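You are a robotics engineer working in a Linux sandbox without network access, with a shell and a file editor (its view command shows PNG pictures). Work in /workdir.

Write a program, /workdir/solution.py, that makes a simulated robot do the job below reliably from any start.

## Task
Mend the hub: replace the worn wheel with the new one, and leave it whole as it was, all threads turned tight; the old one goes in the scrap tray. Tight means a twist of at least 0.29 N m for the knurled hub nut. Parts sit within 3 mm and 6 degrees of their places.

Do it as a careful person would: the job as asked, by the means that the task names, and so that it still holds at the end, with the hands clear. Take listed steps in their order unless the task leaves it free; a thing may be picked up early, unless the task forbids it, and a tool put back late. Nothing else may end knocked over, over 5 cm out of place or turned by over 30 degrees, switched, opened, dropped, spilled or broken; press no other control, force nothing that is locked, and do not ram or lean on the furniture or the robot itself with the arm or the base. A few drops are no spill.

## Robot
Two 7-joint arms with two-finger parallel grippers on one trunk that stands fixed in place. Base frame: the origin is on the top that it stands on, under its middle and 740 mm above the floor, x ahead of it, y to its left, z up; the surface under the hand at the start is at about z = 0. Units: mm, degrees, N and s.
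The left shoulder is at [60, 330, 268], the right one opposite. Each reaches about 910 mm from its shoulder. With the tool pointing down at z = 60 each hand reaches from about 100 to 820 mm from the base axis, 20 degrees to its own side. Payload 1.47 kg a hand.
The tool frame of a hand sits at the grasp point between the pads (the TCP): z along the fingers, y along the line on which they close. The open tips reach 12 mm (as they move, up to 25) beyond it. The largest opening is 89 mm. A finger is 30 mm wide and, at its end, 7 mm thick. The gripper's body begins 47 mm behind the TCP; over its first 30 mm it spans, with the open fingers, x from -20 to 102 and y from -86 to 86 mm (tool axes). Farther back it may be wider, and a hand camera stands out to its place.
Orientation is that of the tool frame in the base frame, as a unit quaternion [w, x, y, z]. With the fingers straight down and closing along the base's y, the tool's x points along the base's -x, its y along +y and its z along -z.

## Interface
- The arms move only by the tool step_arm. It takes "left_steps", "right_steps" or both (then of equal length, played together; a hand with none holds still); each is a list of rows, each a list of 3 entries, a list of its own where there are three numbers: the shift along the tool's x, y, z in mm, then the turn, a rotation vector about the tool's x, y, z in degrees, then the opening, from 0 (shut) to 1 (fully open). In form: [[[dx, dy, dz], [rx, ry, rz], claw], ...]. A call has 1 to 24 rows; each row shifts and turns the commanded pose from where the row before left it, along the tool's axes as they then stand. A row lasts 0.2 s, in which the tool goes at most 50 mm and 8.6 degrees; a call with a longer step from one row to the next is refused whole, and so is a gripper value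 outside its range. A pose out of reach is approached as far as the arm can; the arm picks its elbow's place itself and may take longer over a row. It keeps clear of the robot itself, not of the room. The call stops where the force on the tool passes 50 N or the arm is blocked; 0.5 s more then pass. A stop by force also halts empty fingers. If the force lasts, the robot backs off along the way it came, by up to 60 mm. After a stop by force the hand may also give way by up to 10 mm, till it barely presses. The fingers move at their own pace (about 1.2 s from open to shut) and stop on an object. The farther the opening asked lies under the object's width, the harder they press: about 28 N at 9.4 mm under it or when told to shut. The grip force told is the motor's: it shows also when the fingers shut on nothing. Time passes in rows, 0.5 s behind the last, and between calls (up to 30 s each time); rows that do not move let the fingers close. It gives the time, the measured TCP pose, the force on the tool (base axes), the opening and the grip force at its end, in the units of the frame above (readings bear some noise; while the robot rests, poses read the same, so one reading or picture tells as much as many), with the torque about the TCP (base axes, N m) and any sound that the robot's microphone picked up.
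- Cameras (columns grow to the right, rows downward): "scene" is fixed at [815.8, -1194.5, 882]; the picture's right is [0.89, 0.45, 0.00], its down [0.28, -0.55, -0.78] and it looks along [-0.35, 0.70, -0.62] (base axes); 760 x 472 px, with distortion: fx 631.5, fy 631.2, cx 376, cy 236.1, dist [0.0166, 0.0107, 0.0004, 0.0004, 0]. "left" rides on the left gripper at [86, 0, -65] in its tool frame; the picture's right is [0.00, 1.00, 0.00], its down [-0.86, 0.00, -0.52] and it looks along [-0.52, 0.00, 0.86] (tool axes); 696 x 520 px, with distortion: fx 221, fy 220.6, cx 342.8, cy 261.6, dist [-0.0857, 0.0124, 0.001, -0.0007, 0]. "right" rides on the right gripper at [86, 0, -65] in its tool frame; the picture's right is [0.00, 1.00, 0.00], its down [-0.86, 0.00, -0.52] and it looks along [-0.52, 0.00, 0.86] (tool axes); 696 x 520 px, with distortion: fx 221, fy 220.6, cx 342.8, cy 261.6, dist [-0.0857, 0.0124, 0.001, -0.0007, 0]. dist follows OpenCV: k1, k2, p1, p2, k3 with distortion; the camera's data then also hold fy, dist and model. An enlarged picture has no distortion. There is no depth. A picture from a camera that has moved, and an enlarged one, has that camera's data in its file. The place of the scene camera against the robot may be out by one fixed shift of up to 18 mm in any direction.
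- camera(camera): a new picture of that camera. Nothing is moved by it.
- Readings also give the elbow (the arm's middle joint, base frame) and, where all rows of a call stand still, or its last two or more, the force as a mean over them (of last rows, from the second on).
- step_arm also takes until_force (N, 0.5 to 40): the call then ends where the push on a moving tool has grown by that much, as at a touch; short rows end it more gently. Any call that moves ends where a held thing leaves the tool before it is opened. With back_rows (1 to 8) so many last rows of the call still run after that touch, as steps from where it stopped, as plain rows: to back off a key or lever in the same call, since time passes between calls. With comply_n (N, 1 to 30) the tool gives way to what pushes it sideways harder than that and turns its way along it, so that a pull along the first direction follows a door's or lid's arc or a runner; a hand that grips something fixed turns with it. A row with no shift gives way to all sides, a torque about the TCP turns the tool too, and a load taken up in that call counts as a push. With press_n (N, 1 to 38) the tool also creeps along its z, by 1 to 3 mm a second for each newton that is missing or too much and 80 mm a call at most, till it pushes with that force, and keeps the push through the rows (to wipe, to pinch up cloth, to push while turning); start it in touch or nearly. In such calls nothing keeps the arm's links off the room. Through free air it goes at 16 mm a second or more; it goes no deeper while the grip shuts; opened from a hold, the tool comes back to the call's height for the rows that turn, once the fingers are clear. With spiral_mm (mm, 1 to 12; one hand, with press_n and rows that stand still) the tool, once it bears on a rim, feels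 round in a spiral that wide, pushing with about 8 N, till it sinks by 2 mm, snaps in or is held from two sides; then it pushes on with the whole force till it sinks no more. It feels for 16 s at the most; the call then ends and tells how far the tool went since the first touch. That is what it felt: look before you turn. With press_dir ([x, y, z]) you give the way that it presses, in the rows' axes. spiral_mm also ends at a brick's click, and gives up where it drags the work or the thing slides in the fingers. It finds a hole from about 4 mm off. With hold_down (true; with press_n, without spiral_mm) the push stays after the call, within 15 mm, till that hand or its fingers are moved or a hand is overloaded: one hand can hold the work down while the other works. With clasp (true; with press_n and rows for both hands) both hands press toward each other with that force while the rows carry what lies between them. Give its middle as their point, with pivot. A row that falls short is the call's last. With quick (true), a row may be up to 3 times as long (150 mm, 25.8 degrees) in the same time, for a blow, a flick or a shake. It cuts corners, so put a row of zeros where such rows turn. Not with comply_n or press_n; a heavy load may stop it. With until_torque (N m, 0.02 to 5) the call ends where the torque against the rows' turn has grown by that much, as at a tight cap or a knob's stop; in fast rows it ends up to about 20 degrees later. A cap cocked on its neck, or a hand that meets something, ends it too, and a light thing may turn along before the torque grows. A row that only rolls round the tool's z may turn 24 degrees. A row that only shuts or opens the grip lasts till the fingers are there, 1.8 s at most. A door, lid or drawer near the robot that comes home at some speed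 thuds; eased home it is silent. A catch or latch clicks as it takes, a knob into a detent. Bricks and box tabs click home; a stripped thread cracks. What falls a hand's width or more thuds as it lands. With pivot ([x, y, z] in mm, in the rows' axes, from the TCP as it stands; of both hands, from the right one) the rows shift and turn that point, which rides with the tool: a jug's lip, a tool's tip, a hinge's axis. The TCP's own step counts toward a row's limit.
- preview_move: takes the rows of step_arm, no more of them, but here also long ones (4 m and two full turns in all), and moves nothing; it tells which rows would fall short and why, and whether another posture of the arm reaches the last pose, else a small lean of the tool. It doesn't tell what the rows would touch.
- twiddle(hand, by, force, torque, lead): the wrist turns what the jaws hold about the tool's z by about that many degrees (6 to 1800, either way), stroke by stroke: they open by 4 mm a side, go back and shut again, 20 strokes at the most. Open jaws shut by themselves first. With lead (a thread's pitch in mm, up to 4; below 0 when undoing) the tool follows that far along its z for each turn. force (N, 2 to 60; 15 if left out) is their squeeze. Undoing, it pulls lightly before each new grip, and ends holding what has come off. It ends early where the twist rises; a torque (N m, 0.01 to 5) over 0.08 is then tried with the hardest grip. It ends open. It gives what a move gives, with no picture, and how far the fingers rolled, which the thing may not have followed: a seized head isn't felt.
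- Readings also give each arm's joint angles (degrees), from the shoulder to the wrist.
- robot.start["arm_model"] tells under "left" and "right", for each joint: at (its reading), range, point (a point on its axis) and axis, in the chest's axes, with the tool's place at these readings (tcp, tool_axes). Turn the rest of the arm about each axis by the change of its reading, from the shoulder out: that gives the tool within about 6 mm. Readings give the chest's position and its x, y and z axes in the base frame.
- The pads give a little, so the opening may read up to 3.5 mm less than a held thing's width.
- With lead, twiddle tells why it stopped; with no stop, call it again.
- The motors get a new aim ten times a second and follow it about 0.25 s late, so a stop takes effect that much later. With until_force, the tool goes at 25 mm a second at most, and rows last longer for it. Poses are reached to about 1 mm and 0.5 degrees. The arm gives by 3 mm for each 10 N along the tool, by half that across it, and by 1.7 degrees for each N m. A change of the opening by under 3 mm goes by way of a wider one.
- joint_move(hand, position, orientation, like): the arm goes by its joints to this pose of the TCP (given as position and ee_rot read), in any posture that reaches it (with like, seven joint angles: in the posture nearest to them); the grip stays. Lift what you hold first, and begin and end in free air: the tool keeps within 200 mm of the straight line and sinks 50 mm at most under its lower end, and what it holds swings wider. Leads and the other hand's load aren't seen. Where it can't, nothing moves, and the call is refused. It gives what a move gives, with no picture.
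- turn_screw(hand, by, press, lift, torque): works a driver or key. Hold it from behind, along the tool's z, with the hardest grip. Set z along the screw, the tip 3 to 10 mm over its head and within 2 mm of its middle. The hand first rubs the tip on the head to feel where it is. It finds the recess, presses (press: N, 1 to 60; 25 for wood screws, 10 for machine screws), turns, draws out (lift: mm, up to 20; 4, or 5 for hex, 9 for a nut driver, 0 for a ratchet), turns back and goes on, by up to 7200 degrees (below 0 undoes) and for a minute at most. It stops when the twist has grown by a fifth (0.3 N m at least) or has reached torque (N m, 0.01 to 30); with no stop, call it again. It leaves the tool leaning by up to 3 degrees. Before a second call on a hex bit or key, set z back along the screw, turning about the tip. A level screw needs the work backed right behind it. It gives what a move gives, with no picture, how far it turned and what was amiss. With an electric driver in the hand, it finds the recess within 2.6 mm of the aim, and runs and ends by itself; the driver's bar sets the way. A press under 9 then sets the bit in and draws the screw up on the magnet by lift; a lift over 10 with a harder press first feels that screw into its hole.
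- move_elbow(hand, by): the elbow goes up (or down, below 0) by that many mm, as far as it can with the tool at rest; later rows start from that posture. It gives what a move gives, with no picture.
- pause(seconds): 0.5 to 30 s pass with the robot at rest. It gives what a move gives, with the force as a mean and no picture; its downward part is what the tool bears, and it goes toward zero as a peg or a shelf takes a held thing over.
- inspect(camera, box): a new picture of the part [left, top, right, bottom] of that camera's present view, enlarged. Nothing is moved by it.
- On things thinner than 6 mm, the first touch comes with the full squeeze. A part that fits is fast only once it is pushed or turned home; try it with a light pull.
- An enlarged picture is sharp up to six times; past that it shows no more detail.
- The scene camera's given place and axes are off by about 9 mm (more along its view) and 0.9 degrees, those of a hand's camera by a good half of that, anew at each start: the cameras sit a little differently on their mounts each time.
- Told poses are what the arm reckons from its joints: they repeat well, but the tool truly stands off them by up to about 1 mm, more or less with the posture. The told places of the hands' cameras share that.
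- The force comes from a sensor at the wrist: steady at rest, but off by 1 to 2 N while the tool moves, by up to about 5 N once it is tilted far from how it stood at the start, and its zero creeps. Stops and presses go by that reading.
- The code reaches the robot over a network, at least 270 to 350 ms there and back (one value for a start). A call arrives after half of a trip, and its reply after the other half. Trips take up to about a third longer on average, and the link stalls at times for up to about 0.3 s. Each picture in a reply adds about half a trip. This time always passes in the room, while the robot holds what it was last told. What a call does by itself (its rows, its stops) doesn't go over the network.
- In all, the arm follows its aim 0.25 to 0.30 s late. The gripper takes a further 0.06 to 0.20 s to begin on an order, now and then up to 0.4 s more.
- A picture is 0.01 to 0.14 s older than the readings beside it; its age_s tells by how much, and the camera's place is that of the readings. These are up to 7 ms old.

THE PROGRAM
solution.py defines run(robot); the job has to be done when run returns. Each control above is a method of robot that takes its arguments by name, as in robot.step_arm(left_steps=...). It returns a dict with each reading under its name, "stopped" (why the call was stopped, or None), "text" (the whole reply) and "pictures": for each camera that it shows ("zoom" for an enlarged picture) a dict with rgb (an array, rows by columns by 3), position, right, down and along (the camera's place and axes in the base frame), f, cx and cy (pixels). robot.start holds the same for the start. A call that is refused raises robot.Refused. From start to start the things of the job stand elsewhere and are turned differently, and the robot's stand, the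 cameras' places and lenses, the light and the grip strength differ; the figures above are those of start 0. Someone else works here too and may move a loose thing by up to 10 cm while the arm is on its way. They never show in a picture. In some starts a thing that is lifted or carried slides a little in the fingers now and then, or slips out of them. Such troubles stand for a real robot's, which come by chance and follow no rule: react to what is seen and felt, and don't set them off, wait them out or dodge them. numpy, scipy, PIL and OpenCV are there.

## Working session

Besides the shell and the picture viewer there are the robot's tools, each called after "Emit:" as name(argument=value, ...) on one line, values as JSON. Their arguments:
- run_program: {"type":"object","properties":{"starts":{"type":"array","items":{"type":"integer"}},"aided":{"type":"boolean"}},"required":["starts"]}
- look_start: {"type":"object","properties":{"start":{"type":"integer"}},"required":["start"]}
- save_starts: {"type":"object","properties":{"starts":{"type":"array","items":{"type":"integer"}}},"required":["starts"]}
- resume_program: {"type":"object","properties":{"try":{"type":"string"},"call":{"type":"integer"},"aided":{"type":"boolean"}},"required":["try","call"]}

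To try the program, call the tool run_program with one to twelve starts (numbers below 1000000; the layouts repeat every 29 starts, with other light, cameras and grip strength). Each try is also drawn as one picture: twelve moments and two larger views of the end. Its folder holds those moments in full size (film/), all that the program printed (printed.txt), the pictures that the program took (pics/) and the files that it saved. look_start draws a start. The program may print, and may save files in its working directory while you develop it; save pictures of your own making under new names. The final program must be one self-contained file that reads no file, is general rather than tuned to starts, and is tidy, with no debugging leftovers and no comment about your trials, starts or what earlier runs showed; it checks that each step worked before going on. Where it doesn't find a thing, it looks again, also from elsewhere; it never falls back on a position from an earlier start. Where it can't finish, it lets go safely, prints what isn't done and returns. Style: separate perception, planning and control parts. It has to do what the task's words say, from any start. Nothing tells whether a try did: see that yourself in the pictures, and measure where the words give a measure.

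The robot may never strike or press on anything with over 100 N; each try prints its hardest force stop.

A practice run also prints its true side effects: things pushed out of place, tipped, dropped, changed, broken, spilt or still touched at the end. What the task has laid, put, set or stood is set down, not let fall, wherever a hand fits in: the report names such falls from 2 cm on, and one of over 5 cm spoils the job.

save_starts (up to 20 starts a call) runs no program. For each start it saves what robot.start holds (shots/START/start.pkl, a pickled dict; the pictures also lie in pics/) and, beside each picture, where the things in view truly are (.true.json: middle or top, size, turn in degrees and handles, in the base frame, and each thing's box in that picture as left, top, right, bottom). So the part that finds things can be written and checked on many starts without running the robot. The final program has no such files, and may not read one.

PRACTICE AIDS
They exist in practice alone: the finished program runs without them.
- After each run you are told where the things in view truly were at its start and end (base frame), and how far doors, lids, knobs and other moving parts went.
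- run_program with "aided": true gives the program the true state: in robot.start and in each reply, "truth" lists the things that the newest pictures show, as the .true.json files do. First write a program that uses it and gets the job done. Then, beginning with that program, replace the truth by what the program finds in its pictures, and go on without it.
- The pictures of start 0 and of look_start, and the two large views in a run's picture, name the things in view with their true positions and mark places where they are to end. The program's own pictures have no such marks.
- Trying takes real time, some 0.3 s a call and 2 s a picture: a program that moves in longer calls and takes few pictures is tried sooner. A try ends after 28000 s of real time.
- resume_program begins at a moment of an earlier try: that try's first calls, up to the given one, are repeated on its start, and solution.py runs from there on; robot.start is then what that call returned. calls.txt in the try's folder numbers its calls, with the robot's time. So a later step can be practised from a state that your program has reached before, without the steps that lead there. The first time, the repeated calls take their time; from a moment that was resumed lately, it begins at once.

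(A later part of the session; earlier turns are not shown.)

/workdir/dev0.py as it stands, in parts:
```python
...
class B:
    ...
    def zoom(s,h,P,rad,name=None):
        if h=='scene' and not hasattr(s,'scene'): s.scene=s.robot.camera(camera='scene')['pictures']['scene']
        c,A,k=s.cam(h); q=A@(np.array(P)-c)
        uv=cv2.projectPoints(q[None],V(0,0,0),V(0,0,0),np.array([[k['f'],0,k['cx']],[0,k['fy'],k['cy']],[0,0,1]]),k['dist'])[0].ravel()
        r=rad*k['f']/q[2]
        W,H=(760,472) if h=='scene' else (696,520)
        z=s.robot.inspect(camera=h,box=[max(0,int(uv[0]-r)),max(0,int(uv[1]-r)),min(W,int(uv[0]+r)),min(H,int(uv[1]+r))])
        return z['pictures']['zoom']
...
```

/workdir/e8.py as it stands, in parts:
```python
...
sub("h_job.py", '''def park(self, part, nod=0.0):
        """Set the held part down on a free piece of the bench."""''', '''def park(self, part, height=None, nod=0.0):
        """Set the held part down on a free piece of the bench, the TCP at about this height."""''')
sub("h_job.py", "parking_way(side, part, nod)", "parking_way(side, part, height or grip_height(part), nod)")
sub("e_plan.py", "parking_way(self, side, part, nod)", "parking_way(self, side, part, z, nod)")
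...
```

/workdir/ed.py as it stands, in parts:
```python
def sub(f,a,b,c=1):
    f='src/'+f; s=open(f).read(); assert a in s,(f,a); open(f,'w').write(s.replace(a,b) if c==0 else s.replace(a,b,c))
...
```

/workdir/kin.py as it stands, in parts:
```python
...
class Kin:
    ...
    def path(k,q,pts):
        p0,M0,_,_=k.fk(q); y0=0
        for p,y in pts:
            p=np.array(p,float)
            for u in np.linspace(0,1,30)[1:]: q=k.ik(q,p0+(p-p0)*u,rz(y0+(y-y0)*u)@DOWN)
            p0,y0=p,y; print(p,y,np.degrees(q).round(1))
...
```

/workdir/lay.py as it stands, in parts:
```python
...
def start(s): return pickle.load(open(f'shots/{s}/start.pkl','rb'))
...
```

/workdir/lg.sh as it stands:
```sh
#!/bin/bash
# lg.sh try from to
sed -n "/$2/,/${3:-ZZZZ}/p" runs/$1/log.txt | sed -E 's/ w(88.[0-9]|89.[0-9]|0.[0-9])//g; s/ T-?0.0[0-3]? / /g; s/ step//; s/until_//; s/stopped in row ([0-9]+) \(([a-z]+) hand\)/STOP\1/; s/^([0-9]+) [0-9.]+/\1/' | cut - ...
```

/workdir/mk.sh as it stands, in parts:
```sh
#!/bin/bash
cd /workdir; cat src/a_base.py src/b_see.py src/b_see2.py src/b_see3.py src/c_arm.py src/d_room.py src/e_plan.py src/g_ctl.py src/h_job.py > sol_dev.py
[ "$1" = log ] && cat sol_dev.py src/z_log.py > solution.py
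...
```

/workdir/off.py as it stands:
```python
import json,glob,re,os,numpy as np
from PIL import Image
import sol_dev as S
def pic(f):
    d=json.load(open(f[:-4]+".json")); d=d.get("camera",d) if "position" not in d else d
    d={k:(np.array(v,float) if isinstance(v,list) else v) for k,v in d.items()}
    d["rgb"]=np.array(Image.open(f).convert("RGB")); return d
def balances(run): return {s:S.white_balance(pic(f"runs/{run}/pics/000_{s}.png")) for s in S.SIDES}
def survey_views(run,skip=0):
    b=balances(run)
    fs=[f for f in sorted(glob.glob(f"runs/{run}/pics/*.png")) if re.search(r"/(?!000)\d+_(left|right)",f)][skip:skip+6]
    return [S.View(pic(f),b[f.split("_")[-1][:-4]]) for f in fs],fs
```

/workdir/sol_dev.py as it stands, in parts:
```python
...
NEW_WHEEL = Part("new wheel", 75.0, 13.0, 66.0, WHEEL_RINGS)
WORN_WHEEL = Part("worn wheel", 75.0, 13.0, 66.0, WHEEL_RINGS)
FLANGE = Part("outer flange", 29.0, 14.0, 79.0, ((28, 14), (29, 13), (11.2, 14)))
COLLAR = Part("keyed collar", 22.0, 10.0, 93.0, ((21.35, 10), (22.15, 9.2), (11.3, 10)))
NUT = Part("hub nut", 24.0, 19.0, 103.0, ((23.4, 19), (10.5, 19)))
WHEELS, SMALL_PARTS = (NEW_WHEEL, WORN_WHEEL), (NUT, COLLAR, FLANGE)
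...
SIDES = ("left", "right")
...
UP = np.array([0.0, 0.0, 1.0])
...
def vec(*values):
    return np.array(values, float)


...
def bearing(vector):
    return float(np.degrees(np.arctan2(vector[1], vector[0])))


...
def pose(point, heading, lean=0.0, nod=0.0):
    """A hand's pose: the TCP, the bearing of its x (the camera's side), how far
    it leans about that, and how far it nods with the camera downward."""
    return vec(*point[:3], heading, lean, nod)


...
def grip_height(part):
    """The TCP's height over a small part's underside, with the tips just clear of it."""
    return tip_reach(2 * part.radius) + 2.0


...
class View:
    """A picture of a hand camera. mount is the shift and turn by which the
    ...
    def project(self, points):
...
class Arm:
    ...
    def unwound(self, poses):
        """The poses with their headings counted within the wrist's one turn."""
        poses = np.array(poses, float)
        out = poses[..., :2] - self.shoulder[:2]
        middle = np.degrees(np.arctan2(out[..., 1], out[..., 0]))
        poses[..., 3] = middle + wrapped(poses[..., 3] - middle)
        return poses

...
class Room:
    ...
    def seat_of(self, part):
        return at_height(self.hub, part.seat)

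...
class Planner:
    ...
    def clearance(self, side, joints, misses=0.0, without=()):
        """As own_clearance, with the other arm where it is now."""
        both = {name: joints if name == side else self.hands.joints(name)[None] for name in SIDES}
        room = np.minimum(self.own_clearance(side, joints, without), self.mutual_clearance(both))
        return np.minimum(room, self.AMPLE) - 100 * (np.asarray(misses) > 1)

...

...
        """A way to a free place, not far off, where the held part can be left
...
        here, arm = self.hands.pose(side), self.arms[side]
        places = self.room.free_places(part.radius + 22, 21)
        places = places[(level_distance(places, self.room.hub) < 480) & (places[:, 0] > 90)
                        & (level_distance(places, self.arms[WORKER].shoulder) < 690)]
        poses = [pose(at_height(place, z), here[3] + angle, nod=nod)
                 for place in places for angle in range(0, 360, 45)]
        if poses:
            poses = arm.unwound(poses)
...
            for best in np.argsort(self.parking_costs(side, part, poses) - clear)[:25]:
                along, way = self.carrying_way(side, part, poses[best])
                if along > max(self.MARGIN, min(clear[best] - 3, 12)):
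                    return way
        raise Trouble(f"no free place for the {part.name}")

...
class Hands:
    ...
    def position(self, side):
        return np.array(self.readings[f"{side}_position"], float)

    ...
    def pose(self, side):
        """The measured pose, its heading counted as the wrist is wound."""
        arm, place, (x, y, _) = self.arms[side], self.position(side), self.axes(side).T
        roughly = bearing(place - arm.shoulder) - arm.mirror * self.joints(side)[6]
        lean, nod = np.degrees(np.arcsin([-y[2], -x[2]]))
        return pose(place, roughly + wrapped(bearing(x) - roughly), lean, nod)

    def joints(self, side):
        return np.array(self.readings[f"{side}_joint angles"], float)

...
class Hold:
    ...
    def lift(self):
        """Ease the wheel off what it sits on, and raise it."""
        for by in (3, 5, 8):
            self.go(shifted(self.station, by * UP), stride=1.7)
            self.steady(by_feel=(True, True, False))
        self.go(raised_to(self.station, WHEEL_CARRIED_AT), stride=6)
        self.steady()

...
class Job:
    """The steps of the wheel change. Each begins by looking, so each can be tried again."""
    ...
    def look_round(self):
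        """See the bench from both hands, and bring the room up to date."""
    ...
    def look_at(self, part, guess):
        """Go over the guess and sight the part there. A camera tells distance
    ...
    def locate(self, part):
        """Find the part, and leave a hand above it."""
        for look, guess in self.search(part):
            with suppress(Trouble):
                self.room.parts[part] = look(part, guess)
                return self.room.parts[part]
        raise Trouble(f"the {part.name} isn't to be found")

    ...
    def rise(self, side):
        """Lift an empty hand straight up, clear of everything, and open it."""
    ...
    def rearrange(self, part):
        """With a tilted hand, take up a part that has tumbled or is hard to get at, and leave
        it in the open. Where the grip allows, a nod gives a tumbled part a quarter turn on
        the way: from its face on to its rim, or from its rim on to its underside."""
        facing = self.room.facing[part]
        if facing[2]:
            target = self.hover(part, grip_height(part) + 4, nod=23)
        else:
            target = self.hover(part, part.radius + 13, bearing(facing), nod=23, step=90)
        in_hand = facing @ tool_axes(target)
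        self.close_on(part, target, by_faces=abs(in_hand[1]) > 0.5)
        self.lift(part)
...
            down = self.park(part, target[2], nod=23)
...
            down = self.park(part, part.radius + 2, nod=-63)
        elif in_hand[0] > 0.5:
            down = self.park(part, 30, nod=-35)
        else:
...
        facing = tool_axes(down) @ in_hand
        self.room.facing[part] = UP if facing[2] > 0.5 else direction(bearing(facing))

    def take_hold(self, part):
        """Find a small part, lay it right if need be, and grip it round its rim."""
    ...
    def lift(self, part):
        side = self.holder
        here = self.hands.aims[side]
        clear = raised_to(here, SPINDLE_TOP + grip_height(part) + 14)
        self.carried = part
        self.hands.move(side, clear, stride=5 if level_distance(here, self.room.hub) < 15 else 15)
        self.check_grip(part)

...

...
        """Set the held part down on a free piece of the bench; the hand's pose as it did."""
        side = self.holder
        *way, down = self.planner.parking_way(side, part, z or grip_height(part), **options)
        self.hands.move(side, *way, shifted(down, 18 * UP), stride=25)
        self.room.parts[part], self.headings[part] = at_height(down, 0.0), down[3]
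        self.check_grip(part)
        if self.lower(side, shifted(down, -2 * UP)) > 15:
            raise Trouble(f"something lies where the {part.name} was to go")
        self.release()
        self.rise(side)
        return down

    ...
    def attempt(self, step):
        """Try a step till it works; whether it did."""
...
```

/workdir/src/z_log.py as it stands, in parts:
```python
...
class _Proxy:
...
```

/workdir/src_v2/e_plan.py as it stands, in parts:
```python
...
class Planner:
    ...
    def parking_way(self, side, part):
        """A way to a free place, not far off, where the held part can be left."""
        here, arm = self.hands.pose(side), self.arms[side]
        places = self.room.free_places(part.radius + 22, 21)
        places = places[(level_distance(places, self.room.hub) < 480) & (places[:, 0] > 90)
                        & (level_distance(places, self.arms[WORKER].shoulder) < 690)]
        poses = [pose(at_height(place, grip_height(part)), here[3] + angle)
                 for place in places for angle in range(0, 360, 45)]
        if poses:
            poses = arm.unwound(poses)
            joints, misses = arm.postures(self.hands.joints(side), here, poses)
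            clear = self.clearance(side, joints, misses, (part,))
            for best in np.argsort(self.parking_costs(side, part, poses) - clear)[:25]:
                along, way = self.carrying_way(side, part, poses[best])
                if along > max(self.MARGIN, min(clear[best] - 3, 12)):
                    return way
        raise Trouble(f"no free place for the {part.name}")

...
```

```bash
cd /workdir && cat > e11.py <<'E'
from ed import *
sub("e_plan.py", '''    def parking_way(self, side, part, z, nod):
        """A way to a free place, not far off, where the held part can be left."""''', '''    def parking_way(self, side, part, z, nod=0.0, regrip=0.0):
        """A way to a free place, not far off, where the held part can be left
        and be gripped again with the hand turned by regrip."""''')
sub("e_plan.py", '''            joints, misses = arm.postures(self.hands.joints(side), here, poses)
            clear = self.clearance(side, joints, misses, (part,))
''', '''            grips = (arm.unwound(poses + pose(np.zeros(3), angle)) for angle in {0.0, regrip})
            postures = (arm.postures(self.hands.joints(side), here, grip) for grip in grips)
            clear = np.min([self.clearance(side, *posture, (part,)) for posture in postures], 0)
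''')
sub("h_job.py", "def park(self, part, height=None, nod=0.0):", "def park(self, part, z=None, **options):")
sub("h_job.py", "parking_way(side, part, height or grip_height(part), nod)", "parking_way(side, part, z or grip_height(part), **options)")
sub("h_job.py", '''        if facing[2] < 0:
            down = self.park(part, part.radius + 2, nod=-63)
''', '''        if facing[2] > 0:
            down = self.park(part, target[2], nod=23)
        elif facing[2] < 0:
            down = self.park(part, part.radius + 2, nod=-63)
''')
sub("h_job.py", '''        else:
            down = self.park(part, target[2], nod=23)
''', '''        else:
            down = self.park(part, target[2], nod=23, regrip=bearing(facing) - target[3])
''')
E
python3 e11.py && ./mk.sh; tail -1 runs/039_start48/calls.txt; cat > x3.py <<'E'

def run(robot):
    robot = _Proxy(robot)
    robot.start = dict(robot.start); robot.start["pictures"] = {s: robot.camera(camera=s)["pictures"][s] for s in SIDES}
    job = Job(robot)
    job.room.hub = vec(308, -202, 0); job.room.rest = vec(178, 62, 56)
    for p in (NEW_WHEEL, *SMALL_PARTS): job.room.parts[p] = job.room.seat_of(p)
    job.room.parts[WORN_WHEEL] = vec(396, -445, 4); job.room.parts[NUT] = vec(372, -64, 0)
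    job.rise("left"); job.look_round()
    def shots(p):
        for job.failures in (0, 2, 7):
            with suppress(Trouble): job.look_at(p, job.room.parts[p])
        job.failures = 0
    shots(NUT)
    for p in (COLLAR, FLANGE):
        def off(): job.take_hold(p); job.lift(p); job.park(p)
        job.attempt(off)
        def flip():
            job.locate(p)
            if job.room.facing[p][2]: job.room.facing[p] = -UP; job.rearrange(p); job.locate(p)
            job.rearrange(p); job.locate(p)
        job.attempt(flip)
        shots(p)
E
cat sol_dev.py src/z_log.py x3.py > solution.py
```

```text
unused local is_face_down {'part', 'view', 'place'}
379 783.5 s step_arm
```

Emit:
resume_program(try="039_start48", call=379, aided=true)

```text
start 48: the program ran to its end; ended at 1613 s after 402 calls; force stops 0; side effects: none; picture: runs/040_start48/film.png
truly, at the start (base frame, mm): new wheel middle [178.0, 62.0, 63.0], turned -47.0 degrees; outer flange middle [308.0, -202.0, 86.0], turned -45.0 degrees; keyed collar middle [308.0, -202.0, 98.0], turned -45.0 degrees; knurled hub nut middle [308.0, -202.0, 113.0], turned -45.0 degrees; worn wheel middle [308.0, -202.0, 73.0], turned -45.0 degrees; scrap top [403.0, -461.0, 4.0], turned -16.0 degrees; leaflet middle [537.0, -73.0, 133.0], turned -50.0 degrees; scrap tray middle [403.0, -461.0, 13.0], turned -16.0 degrees; wheel rest middle [178.0, 62.0, 33.0], turned -47.0 degrees
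truly, at the end (base frame, mm): new wheel middle [308.0, -202.0, 73.0], turned -47.0 degrees; outer flange middle [87.0, -98.0, 29.0], turned -80.0 degrees; keyed collar middle [310.0, 202.0, 21.0], turned -20.0 degrees; knurled hub nut middle [202.0, -100.0, 10.0], turned -94.0 degrees; worn wheel middle [396.0, -445.0, 11.0], turned -45.0 degrees; scrap top [403.0, -462.0, 4.0], turned -16.0 degrees; wheel rest middle [178.0, 62.0, 33.0], turned -47.0 degrees; scrap tray middle [403.0, -462.0, 13.0], turned -16.0 degrees; leaflet middle [537.0, -73.0, 133.0], turned -50.0 degrees
Trouble: stopped in row 12 (left hand): the held thing left the tool; the commanded pose is now the measured one.
Trouble: the outer flange isn't to be found.
Trouble: the outer flange isn't to be found.
Trouble: the outer flange isn't to be found.
Trouble: the outer flange isn't to be found.
Trouble: the outer flange isn't to be found.
```

```bash
cd /workdir && ./lg.sh 040_start48 find_tray ZZZZ 110 | grep -E "truth|!!|==|locate|STOP|fit_rings" | head -120
```

```text
  -> fit_rings  [384.6 -67.7  -5.4] 0.16
  -> fit_rings  [384.5 -55.2   7.8] 0.15
  -> fit_rings  [382.6 -56.8  -3.2] 0.13
  -> fit_rings  [ 305.3 -202.8   88. ] 1.00
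  -> locate keyed collar [ 305.3 -202.8   88. ]
  -> fit_rings  [ 305.1 -203.2   88.3] 1.00
     truth keyed collar [308, -202, 98, -46, 0]
     truth keyed collar [306, -202, 134, -47, 0]
     truth keyed collar [279, -67, 5, -16, 0]
32 l[269.9 -31. 112.5] h-20.0 F[0.7 0.4 0.7] w24.1 STOP12: the held thing left the tool; the commanded pose is
== let_go 
  -> fit_rings  [ 300.1 -200.7   78.6] 0.22
  -> fit_rings  [277.2 -68.7  -4.8] 0.95
  -> locate keyed collar [277.2 -68.7  -4.8]
  -> fit_rings  [280.6 -69.1  -4.6] 0.91
     truth keyed collar [279, -66, 133, -16, 0]
     truth keyed collar [272, 10, 24, -106, 0]
     truth keyed collar [272, 10, 12, -106, 0]
     truth keyed collar [272, 10, 5, -106, 0]
53 l[269.5 11.3 24.1] h-21.2 F[0.3 -0.5 0.7] w43.5 {'force': 4.0} STOP6: the force on the tool changed by as m
  -> fit_rings  [270.4   9.4  -4.9] 0.97
  -> locate keyed collar [270.4   9.4  -4.9]
== rearrange keyed collar
     truth keyed collar [270, 12, 130, -106, 0]
     truth keyed collar [396, 231, 40, -61, 86]
     truth keyed collar [395, 232, 28, -61, 86]
     truth keyed collar [395, 232, 22, -61, 86]
65 l[374.4 222.1 24.2] h23.9 F[-0.7 -0.8 -1.4] w43.2 {'force': 4.0} STOP6: the force on the tool changed by as
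     truth keyed collar [395, 228, 22, -66, 90]
  -> locate keyed collar [395.1 225.8   0. ]
== rearrange keyed collar
     truth keyed collar [395, 227, 139, -66, 90]
     truth keyed collar [312, 201, 39, -20, 90]
     truth keyed collar [312, 201, 27, -20, 90]
     truth keyed collar [313, 201, 22, -20, 90]
78 l[312.3 200. 35.2] h-110.1 F[-0.7 0. 0.2] w43.5 {'force': 4.0} STOP6: the force on the tool changed by as m
     truth keyed collar [310, 202, 21, -20, 90]
  -> locate keyed collar [308.3 201.1   0. ]
  -> fit_rings  [308.  198.7   0.7] 0.34
  -> fit_rings  [309.7 199.   11.4] 0.33
  -> fit_rings  [308.2 198.2   2.1] 0.34
  -> fit_rings  [ 305.4 -202.7   74.2] 0.98
  -> locate outer flange [ 305.4 -202.7   74.2]
  -> fit_rings  [ 305.4 -203.5   74.3] 0.89
     truth outer flange [307, -202, 136, -49, 0]
     truth outer flange [272, -30, 26, -4, 0]
     truth outer flange [272, -30, 14, -4, 0]
     truth outer flange [272, -30, 7, -4, 0]
  -> fit_rings  [270.6 -31.5  -4.6] 0.97
  -> locate outer flange [270.6 -31.5  -4.6]
== rearrange outer flange
     truth outer flange [271, -32, 7, -4, 0]
     truth outer flange [270, -30, 130, -5, 0]
     truth outer flange [84, -98, 85, -87, 86]
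     truth outer flange [84, -98, 45, -87, 86]
     truth outer flange [85, -98, 33, -87, 86]
     truth outer flange [85, -98, 29, -87, 86]
117 l[102.3 -94.7 32.4] h-170.1 F[-2.6 0.2 0.3] T0.05 w58.0 {'force': 4.0} STOP5: the force on the tool change
     truth outer flange [87, -98, 29, -80, 90]
  !! find_standing outer flange the outer flange doesn't stand there
  -> fit_rings  [206.4 -99.5 -11.5] 0.25
  -> fit_rings  [ 381.  -415.3   18. ] 0.32
  !! find_standing outer flange the outer flange doesn't stand there
  !! find_standing outer flange the outer flange doesn't stand there
  !! find_standing outer flange the outer flange doesn't stand there
  !! find_standing outer flange the outer flange doesn't stand there
  -> fit_rings  [198.  -95.6 -14.5] 0.33
  -> fit_rings  [ 408.1 -448.9   17.9] 0.28
  -> fit_rings  [321.4 202.    3.2] 0.03
  -> fit_rings  [ 404.3 -445.7    6. ] 0.23
  !! find_standing outer flange the outer flange doesn't stand there
  !! find_standing outer flange the outer flange doesn't stand there
  !! locate outer flange the outer flange isn't to be found
== let_go 
  !! find_standing outer flange the outer flange doesn't stand there
  -> fit_rings  [ 196.7 -100.   -10.6] 0.24
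  -> fit_rings  [ 370.8 -422.8   20.1] 0.32
  !! find_standing outer flange the outer flange doesn't stand there
  !! find_standing outer flange the outer flange doesn't stand there
  !! find_standing outer flange the outer flange doesn't stand there
  !! find_standing outer flange the outer flange doesn't stand there
  -> fit_rings  [ 196.9 -100.5   -8.7] 0.19
  -> fit_rings  [ 420.8 -436.8   51.5] 0.54
  -> fit_rings  [285.6 194.3 -52.5] 0.19
  -> fit_rings  [ 407.3 -440.    16.2] 0.25
  !! find_standing outer flange the outer flange doesn't stand there
  !! find_standing outer flange the outer flange doesn't stand there
  !! locate outer flange the outer flange isn't to be found
== let_go 
  !! find_standing outer flange the outer flange doesn't stand there
  -> fit_rings  [ 196.9 -103.5  -10.5] 0.20
  -> fit_rings  [ 388.9 -442.8    9.3] 0.39
  !! find_standing outer flange the outer flange doesn't stand there
  !! find_standing outer flange the outer flange doesn't stand there
  !! find_standing outer flange the outer flange doesn't stand there
  !! find_standing outer flange the outer flange doesn't stand there
  -> fit_rings  [ 199.1 -102.9   -3.7] 0.23
  -> fit_rings  [ 411.2 -423.8   50.9] 0.53
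  -> fit_rings  [308.  198.5 -32.8] 0.35
  -> fit_rings  [ 410.1 -422.5   51.1] 0.55
  !! find_standing outer flange the outer flange doesn't stand there
  !! find_standing outer flange the outer flange doesn't stand there
  !! locate outer flange the outer flange isn't to be found
== let_go 
  !! find_standing outer flange the outer flange doesn't stand there
  -> fit_rings  [ 200.2 -105.6   -7.4] 0.18
  -> fit_rings  [ 390.2 -416.3   51.2] 0.54
  !! find_standing outer flange the outer flange doesn't stand there
  !! find_standing outer flange the outer flange doesn't stand there
  !! find_standing outer flange the outer flange doesn't stand there
  !! find_standing outer flange the outer flange doesn't stand there
  -> fit_rings  [ 199.5 -106.   -11.2] 0.18
  -> fit_rings  [ 400.7 -431.7   12.4] 0.24
  -> fit_rings  [314.5 200.4 -27.4] 0.26
  -> fit_rings  [ 395.5 -424.7   40.1] 1.00
  !! find_standing outer flange the outer flange doesn't stand there
  !! find_standing outer flange the outer flange doesn't stand there
  !! locate outer flange the outer flange isn't to be found
== let_go 
  !! find_standing outer flange the outer flange doesn't stand there
```

```bash
cd /workdir && cat > crop.py <<'E'
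from off import *
import sys
def crops(run,p,lo,hi,n=6,half=55):
    p=S.vec(*p); tiles=[]
    for f in sorted(glob.glob(f"runs/{run}/pics/*zoom.png")):
        k=int(os.path.basename(f).split("_")[0])
        if not lo<=k<=hi: continue
        d=pic(f); v=S.View(d,np.ones(3)); u,w=v.project(p); H,W=d["rgb"].shape[:2]
        if 0.2*W<u<0.8*W and 0.2*H<w<0.8*H and len(tiles)<n:
            r=d["f"]*half/np.linalg.norm(p-v.position)
            tiles.append(Image.fromarray(d["rgb"]).crop((int(u-r),int(w-r),int(u+r),int(w+r))).resize((300,300),Image.BICUBIC)); print(os.path.basename(f),v.position.round())
    return tiles
def sheet(tiles,cols=5):
    o=Image.new("RGB",(300*cols,300*((len(tiles)-1)//cols+1)))
    for i,t in enumerate(tiles): o.paste(t,(i%cols*300,i//cols*300))
    o.save("my/m.png")
E
python3 - <<'E'
from crop import *
r="040_start48"
sheet(crops(r,(87,-98,29),550,999,2)+crops(r,(202,-100,15),430,999,4,40)+crops(r,(310,202,22),500,999,4,40))
E
```

```text
559_zoom.png [102. -95. 236.]
579_zoom.png [ 86. -99. 236.]
567_zoom.png [ 113. -112.  236.]
581_zoom.png [ 195. -101.  236.]
599_zoom.png [ 238. -182.  235.]
616_zoom.png [ 208. -109.  236.]
518_zoom.png [312. 200. 237.]
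520_zoom.png [279. 120. 236.]
523_zoom.png [361. 270. 236.]
527_zoom.png [283. 118. 237.]
```

View /workdir/my/m.png

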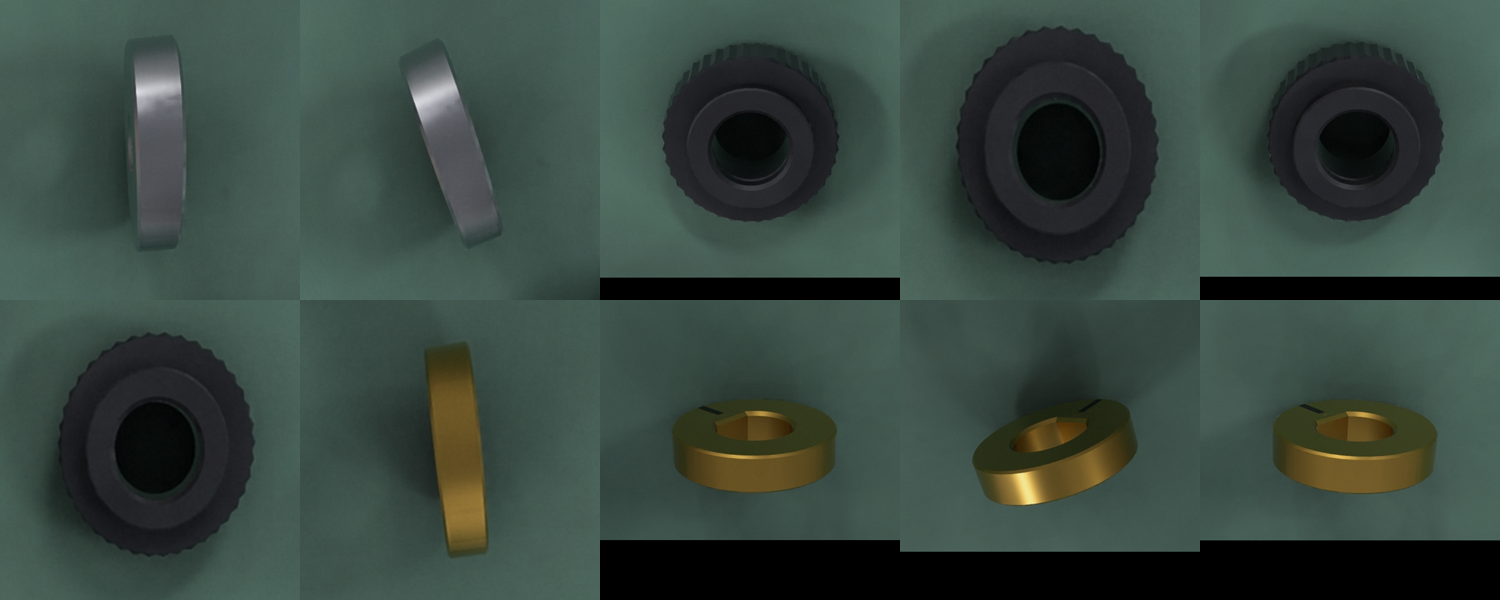

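```bash
cd /workdir && ls && wc -l src/*.py && cat mk.sh && cat x3.py
```

```text
crop.py
dev0.py
e1.py
e10.py
e11.py
e2.py
e3.py
e4.py
e5.py
e6.py
e7.py
e8.py
e9.py
ed.py
kin.py
last.sh
lay.py
lg.sh
lint.py
m2.py
mk.sh
mont.py
my
off.py
ortho.py
ov2.py
ov3.py
overlay.py
pics
runs
shots
sol_dev.py
solution.py
src
src_v1
src_v2
st.py
start0
t_cal.py
t_col.py
t_diag.py
t_plan.py
t_plan0.py
t_r.py
t_see.py
t_sur.py
tab.py
tt.py
tw.py
x1.py
x2.py
x3.py
x4.py
  171 src/a_base.py
  203 src/b_see.py
  159 src/b_see2.py
   32 src/b_see3.py
  119 src/c_arm.py
   80 src/d_room.py
  240 src/e_plan.py
  266 src/g_ctl.py
  587 src/h_job.py
   55 src/z_log.py
 1912 total
#!/bin/bash
cd /workdir; cat src/a_base.py src/b_see.py src/b_see2.py src/b_see3.py src/c_arm.py src/d_room.py src/e_plan.py src/g_ctl.py src/h_job.py > sol_dev.py
[ "$1" = log ] && cat sol_dev.py src/z_log.py > solution.py
[ "$1" = final ] && cp sol_dev.py solution.py
python3 lint.py

def run(robot):
    robot = _Proxy(robot)
    robot.start = dict(robot.start); robot.start["pictures"] = {s: robot.camera(camera=s)["pictures"][s] for s in SIDES}
    job = Job(robot)
    job.room.hub = vec(308, -202, 0); job.room.rest = vec(178, 62, 56)
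    for p in (NEW_WHEEL, *SMALL_PARTS): job.room.parts[p] = job.room.seat_of(p)
    job.room.parts[WORN_WHEEL] = vec(396, -445, 4); job.room.parts[NUT] = vec(372, -64, 0)
    job.rise("left"); job.look_round()
    def shots(p):
        for job.failures in (0, 2, 7):
            with suppress(Trouble): job.look_at(p, job.room.parts[p])
        job.failures = 0
    shots(NUT)
    for p in (COLLAR, FLANGE):
        def off(): job.take_hold(p); job.lift(p); job.park(p)
        job.attempt(off)
        def flip():
            job.locate(p)
            if job.room.facing[p][2]: job.room.facing[p] = -UP; job.rearrange(p); job.locate(p)
            job.rearrange(p); job.locate(p)
        job.attempt(flip)
        shots(p)
```

```bash
cd /workdir && cat src/a_base.py src/b_see.py
```

```text
"""Change the wheel on the hub.

One hand undoes the nut and parks it, the keyed collar and the flange on the
bench. A wheel is wider than a gripper opens, so both hands clasp it by the
rim: the worn one goes to the scrap tray, the new one on to the hub. The small
parts go back in their order, and the nut is turned tight against the wrist's
sensor.

Sections: geometry, perception, planning, control, the job.
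Units: mm, degrees, N and N m; everything is in the base frame unless noted.
"""
from contextlib import suppress
from dataclasses import dataclass
from functools import partial
from itertools import product

import cv2
import numpy as np
from scipy import ndimage
from scipy.optimize import least_squares, minimize
from scipy.spatial.transform import Rotation


# =============================================================================
# Geometry
# =============================================================================

@dataclass(frozen=True)
class Part:
    """A ring-shaped part. seat is the height of its underside on the hub; rings
    are the circles that show on it, each a radius and a height."""
    name: str
    radius: float
    height: float
    seat: float
    rings: tuple


WHEEL_RINGS = ((74.75, 13), (34, 13), (17.25, 13))
NEW_WHEEL = Part("new wheel", 75.0, 13.0, 66.0, WHEEL_RINGS)
WORN_WHEEL = Part("worn wheel", 75.0, 13.0, 66.0, WHEEL_RINGS)
FLANGE = Part("outer flange", 29.0, 14.0, 79.0, ((28, 14), (29, 13), (11.2, 14)))
COLLAR = Part("keyed collar", 22.0, 10.0, 93.0, ((21.35, 10), (22.15, 9.2), (11.3, 10)))
NUT = Part("hub nut", 24.0, 19.0, 103.0, ((23.4, 19), (10.5, 19)))
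WHEELS, SMALL_PARTS = (NEW_WHEEL, WORN_WHEEL), (NUT, COLLAR, FLANGE)

SPINDLE_TOP = 113.0
REST_SEAT = 56.0            # underside of the new wheel on its rest
HUB_SHAPE = ((78, 14), (32, 66), (11, SPINDLE_TOP))     # radius and top of each step
REST_SHAPE = ((52, REST_SEAT), (16, 65))
TRAY_SIZE = (220.0, 210.0)
TRAY_RIM, TRAY_FLOOR = 26.0, 4.0
LEAFLET_SIZE = (420.0, 193.0, 265.0)
LEAFLET_LEAN = 135.0        # how far its top stands behind its foot
PITCH, THREAD_LENGTH = 1.5, 6.6
FULL_OPENING = 88.8
CAMERA_ASIDE = 86.0         # of a hand's TCP
WHEEL_CARRIED_AT = SPINDLE_TOP + 13
OVER_ALL = 172.0            # a TCP this high passes over the hub
SIDES = ("left", "right")
WORKER, HELPER = SIDES      # the left hand has the most room at the hub
UP = np.array([0.0, 0.0, 1.0])


@dataclass(frozen=True)
class Placed:
    """Where a thing stands and how it is turned."""
    place: np.ndarray
    angle: float

    def local(self, points):
        """The points' distances along the angle's bearing, across it and upward."""
        return np.moveaxis((points - self.place) @ turn(UP * self.angle), -1, 0)


class Trouble(Exception):
    """A step that did not work."""


def vec(*values):
    return np.array(values, float)


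def at_height(point, z):
    return vec(point[0], point[1], z)


def direction(angle):
    """Level unit vector(s) at this bearing."""
    angle = np.radians(angle)
    return np.stack([np.cos(angle), np.sin(angle), np.zeros_like(angle)], -1)


def bearing(vector):
    return float(np.degrees(np.arctan2(vector[1], vector[0])))


def wrapped(angle):
    return (angle + 180.0) % 360.0 - 180.0


def level_distance(a, b):
    return np.hypot(a[..., 0] - b[..., 0], a[..., 1] - b[..., 1])


def tries_round(spacing, rings):
    """Level shifts to try in turn: none, then ever wider rings of them."""
    yield np.zeros(3)
    for ring in range(1, rings + 1):
        yield from ring * spacing * direction(np.arange(0, 360, 60 / ring))


def turn(rotation_vectors):
    return Rotation.from_rotvec(rotation_vectors, degrees=True).as_matrix()


def pose(point, heading, lean=0.0, nod=0.0):
    """A hand's pose: the TCP, the bearing of its x (the camera's side), how far
    it leans about that, and how far it nods with the camera downward."""
    return vec(*point[:3], heading, lean, nod)


def shifted(hand_pose, shift):
    return hand_pose + vec(*shift, 0, 0, 0)


def raised_to(hand_pose, z):
    return pose(at_height(hand_pose, z), *hand_pose[3:])


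def divided(poses, stride, turning):
    """The poses after the first, with as many between them as the steps' sizes ask for."""
    path = []
    for a, b in zip(poses, poses[1:]):
        count = max(np.linalg.norm((b - a)[..., :3], axis=-1).max() / stride,
                    np.linalg.norm((b - a)[..., 3:], axis=-1).max() / turning)
        path += list(np.linspace(a, b, int(count) + 2)[1:])
    return path


def tool_axes(poses):
    """The tool's x, y and z as columns, for one pose or many."""
    heading, lean, nod = poses[..., 3:4], poses[..., 4:5], poses[..., 5:6]
    return turn(heading * UP) @ turn(lean * [1, 0, 0] + nod * [0, 1, 0]) @ np.diag([1, -1, -1])


def tip_reach(opening):
    """How far the fingertips stand beyond the TCP; they swing on 55 mm links."""
    return float(np.sqrt(55.0 ** 2 - (opening / 2 - 8.9) ** 2) - 30.0)


def grip_height(part):
    """The TCP's height over a small part's underside, with the tips just clear of it."""
    return tip_reach(2 * part.radius) + 2.0


def clasp_poses(station, gap=0.0):
    """Both hands' poses, each this far off touching a wheel's rim. A station is the middle
    of the wheel's underside, the bearing from it of the left hand, and that hand's lean.

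    An upright hand is open and cradles the rim with the edges of its two fingers.
    For more reach the left one leans away instead, and pushes with its shut tips."""
    place, (angle, lean) = station[:3], station[3:5]
    outward = direction(angle)
    left, right = (pose(place + way * (74.3 + gap) * outward + 12.5 * UP, angle + 90 - 90 * way)
                   for way in (1, -1))
    if lean:
        left = pose(place + (74.0 + gap) * outward + 6.0 * UP, angle + 90, lean)
        left = shifted(left, -tool_axes(left) @ vec(0, -7, tip_reach(0)))
    return np.array([left, right])


# =============================================================================
# Perception
# =============================================================================

class Grid:
    """A level raster of places; its first index runs along x, its second along y."""

    def __init__(self, low, high, step):
        self.low, self.step = np.array(low[:2], float), step
        ticks = [np.arange(low[i], high[i], step) for i in (0, 1)]
        self.xy = np.stack(np.meshgrid(*ticks, indexing="ij"), -1).astype(float)

    @classmethod
    def around(cls, centre, half, step):
        return cls(centre[:2] - half, centre[:2] + half, step)

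    def points(self, z):
        return np.dstack([self.xy, np.full(self.xy.shape[:2], z)])

    def offsets(self, half):
        """Places about a middle cell, for templates."""
        count = int(np.ceil(half / self.step))
        return np.mgrid[-count:count + 1, -count:count + 1] * float(self.step)

    def peak(self, scores):
        cell = np.unravel_index(np.argmax(scores), scores.shape)
        return self.xy[cell], float(scores[cell])


WORK_AREA = Grid((-150, -850), (900, 650), 3)


class View:
    """A picture of a hand camera. mount is the shift and turn by which the
    camera truly sits off its told place, in the camera's own axes."""

    def __init__(self, picture, balance, mount=np.zeros(6)):
        self.lens = picture
        self.image = cv2.GaussianBlur((picture["rgb"] * balance).astype(np.float32), (0, 0), 0.8)
        told = np.array([picture["right"], picture["down"], picture["along"]], float)
        self.position = np.array(picture["position"], float) + mount[:3] @ told
        self.axes = turn(mount[3:]).T @ told

    def rays(self, points):
        local = (points - self.position) @ self.axes.T
        depth = np.maximum(local[..., 2], 1.0)
        return np.clip(local[..., 0] / depth, -3, 3), np.clip(local[..., 1] / depth, -3, 3)

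    def project(self, points):
        x, y = self.rays(points)
        k1, k2, p1, p2, k3 = self.lens.get("dist", np.zeros(5))
        r2 = x * x + y * y
        gain = 1 + r2 * (k1 + r2 * (k2 + r2 * k3))
        across = x * gain + 2 * p1 * x * y + p2 * (r2 + 2 * x * x)
        down = y * gain + 2 * p2 * x * y + p1 * (r2 + 2 * y * y)
        return (self.lens["cx"] + self.lens["f"] * across,
                self.lens["cy"] + self.lens.get("fy", self.lens["f"]) * down)

    def shows(self, points):
        """Whether the points are in the picture and not behind the open gripper."""
        u, v = self.project(points)
        x, y = self.rays(points)
        gripper = (y > 0.64) | (y > 0.1) & (abs(x) > 0.3) & (abs(x) < 0.5 + 1.5 * y)
        height, width = self.image.shape[:2]
        return (u > 2) & (u < width - 3) & (v > 2) & (v < height - 3) & ~gripper

    def colours(self, points):
        """The colours seen at a two-dimensional array of points."""
        u, v = self.project(points)
        return cv2.remap(self.image, u.astype(np.float32), v.astype(np.float32),
                         cv2.INTER_LINEAR, borderMode=cv2.BORDER_REPLICATE)

    def tones(self, points):
        """As colours, on a scale where a change of hue counts for more than a shadow."""
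        logs = np.log(self.colours(points) + 15)
        return 2 * logs - logs.mean(-1, keepdims=True)


def white_balance(picture):
    """Colour gains from the gripper's white body at the foot of a whole picture."""
    height, width = picture["rgb"].shape[:2]
    white = np.median(picture["rgb"][height - 30:, 2 * width // 5:3 * width // 5], axis=(0, 1))
    return white.mean() / np.maximum(white, 1)


def shares(colours):
    """Red, green and blue against the brightness."""
    return np.moveaxis(colours / (colours.mean(-1, keepdims=True) + 10), -1, 0)


def is_green(colours, least=0.075):
    red, green, blue = shares(colours)
    tinted = (green - red > least) & (green > blue)
    brightness = colours.mean(-1)
    return tinted & (brightness > 0.4 * np.median(brightness[tinted])) if tinted.any() else tinted


def is_red(colours):
    red, green, blue = shares(colours)
    return (red - green > 0.2) & (green - blue < 0.25)


def is_yellow(colours):
    red, green, blue = shares(colours)
    return (red > green) & (green - blue > 0.25)


def is_blue(colours):
    red, _, blue = shares(colours)
    return blue - red > 0.3


def correlate(values, template):
    return cv2.filter2D(values.astype(np.float32), -1, template.astype(np.float32),
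                        borderType=cv2.BORDER_CONSTANT)


def colour_map(views, test, z):
    """For each place of the work area at this height: in how many views it
    passes the colour test, and in how many it shows."""
    points = WORK_AREA.points(z)
    shown = [view.shows(points) for view in views]
    passed = [ndimage.binary_opening(test(view.colours(points)) & seen, np.ones((3, 3)))
              for view, seen in zip(views, shown)]
    return np.sum(passed, 0), np.sum(shown, 0)


def bare_bench(views):
    """1 where the bench top is seen bare, -1 where something else is, 0 where nothing is seen."""
    green, shown = colour_map(views, is_green, 0.0)
    patches, _ = ndimage.label(green)
    large = np.bincount(patches.ravel())[patches] * WORK_AREA.step ** 2 > 80 ** 2
    return np.where((green > 0) & large, 1.0, -np.sign(shown))


def best_match(evidence, inside, outside, half, angles):
    """Where and how turned the evidence is highest inside a shape and lowest round it."""
    x, y = WORK_AREA.offsets(half)
    best = (None, 0.0, -np.inf)
    for angle in angles:
        cos, sin, _ = direction(angle)
        along, across = x * cos + y * sin, y * cos - x * sin
        plus, minus = inside(along, across), outside(along, across)
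        place, score = WORK_AREA.peak(correlate(evidence, plus / plus.sum() - minus / minus.sum()))
        if score > best[2]:
            best = (at_height(place, 0.0), float(angle), score)
    return best


def find_wall(bench):
    """The longest straight edge at which the bench ends ahead: its normal and distance."""
    bare = WORK_AREA.xy[(bench > 0) & ~ndimage.binary_erosion(bench > 0)]
    edge = WORK_AREA.xy[(bench > 0) & ndimage.binary_dilation(bench < 0)]
    if len(edge) == 0:
        return None
    normals = direction(np.arange(-70, 70, 0.5))
    ends = np.sort(bare @ normals[:, :2].T, axis=0)[-5]
    lengths = (np.abs(edge @ normals[:, :2].T - ends) < 12).sum(0) * WORK_AREA.step
    best = np.argmax(lengths)
    return (normals[best], ends[best] - 6) if lengths[best] > 150 else None


def find_leaflet(bench, wall):
    """The leaflet by its foot, a long edge with bare bench before it."""
    if wall is not None:
        bench = bench * (WORK_AREA.points(0.0) @ wall[0] < wall[1] - 40)
    half = LEAFLET_SIZE[0] / 2
    foot, facing, score = best_match(
        bench, lambda back, side: (abs(side) < half) & (back < 0) & (back > -12),
        lambda back, side: (abs(side) < half) & (back > 0) & (back < 12),
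        half + 10, np.arange(-80, 81, 1.5))
    return Placed(foot, facing) if score > 1.2 else None


def find_tray(views):
    """The red tray's middle, and the bearing of its longer side."""
    red, shown = colour_map(views, is_red, TRAY_RIM)

    def beyond(along, across):
        return np.maximum(abs(along) - TRAY_SIZE[0] / 2, abs(across) - TRAY_SIZE[1] / 2)

    middle, angle, score = best_match(
        red / np.maximum(shown, 1), lambda *at: abs(beyond(*at) + 12) < 12,
        lambda *at: abs(beyond(*at) - 12) < 12, 190, np.arange(-90, 90, 3))
    return Placed(middle, angle) if score > 0.5 else None


def ring_votes(view, rings, grid, z):
    """For each place of the grid, how well edges run round it at these radii."""
    points = grid.points(z)
    tones = view.tones(points)
    gx, gy = (ndimage.gaussian_filter(tones, (0.8, 0.8, 0), order=order)
              for order in ((1, 0, 0), (0, 1, 0)))
    weight = view.shows(points) / (np.sum(gx * gx + gy * gy, -1) + 0.05 ** 2)
    x, y = grid.offsets(max(rings) + 3 * grid.step)
    band = np.mean([np.exp(-0.5 * ((np.hypot(x, y) - radius) / grid.step) ** 2) / radius
                    for radius in rings], 0)
    band /= band.sum()
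    angle = 2 * np.arctan2(y, x)
    return (correlate(weight * np.sum(gx * gx - gy * gy, -1), band * np.cos(angle))
            + correlate(weight * np.sum(2 * gx * gy, -1), band * np.sin(angle)))
```

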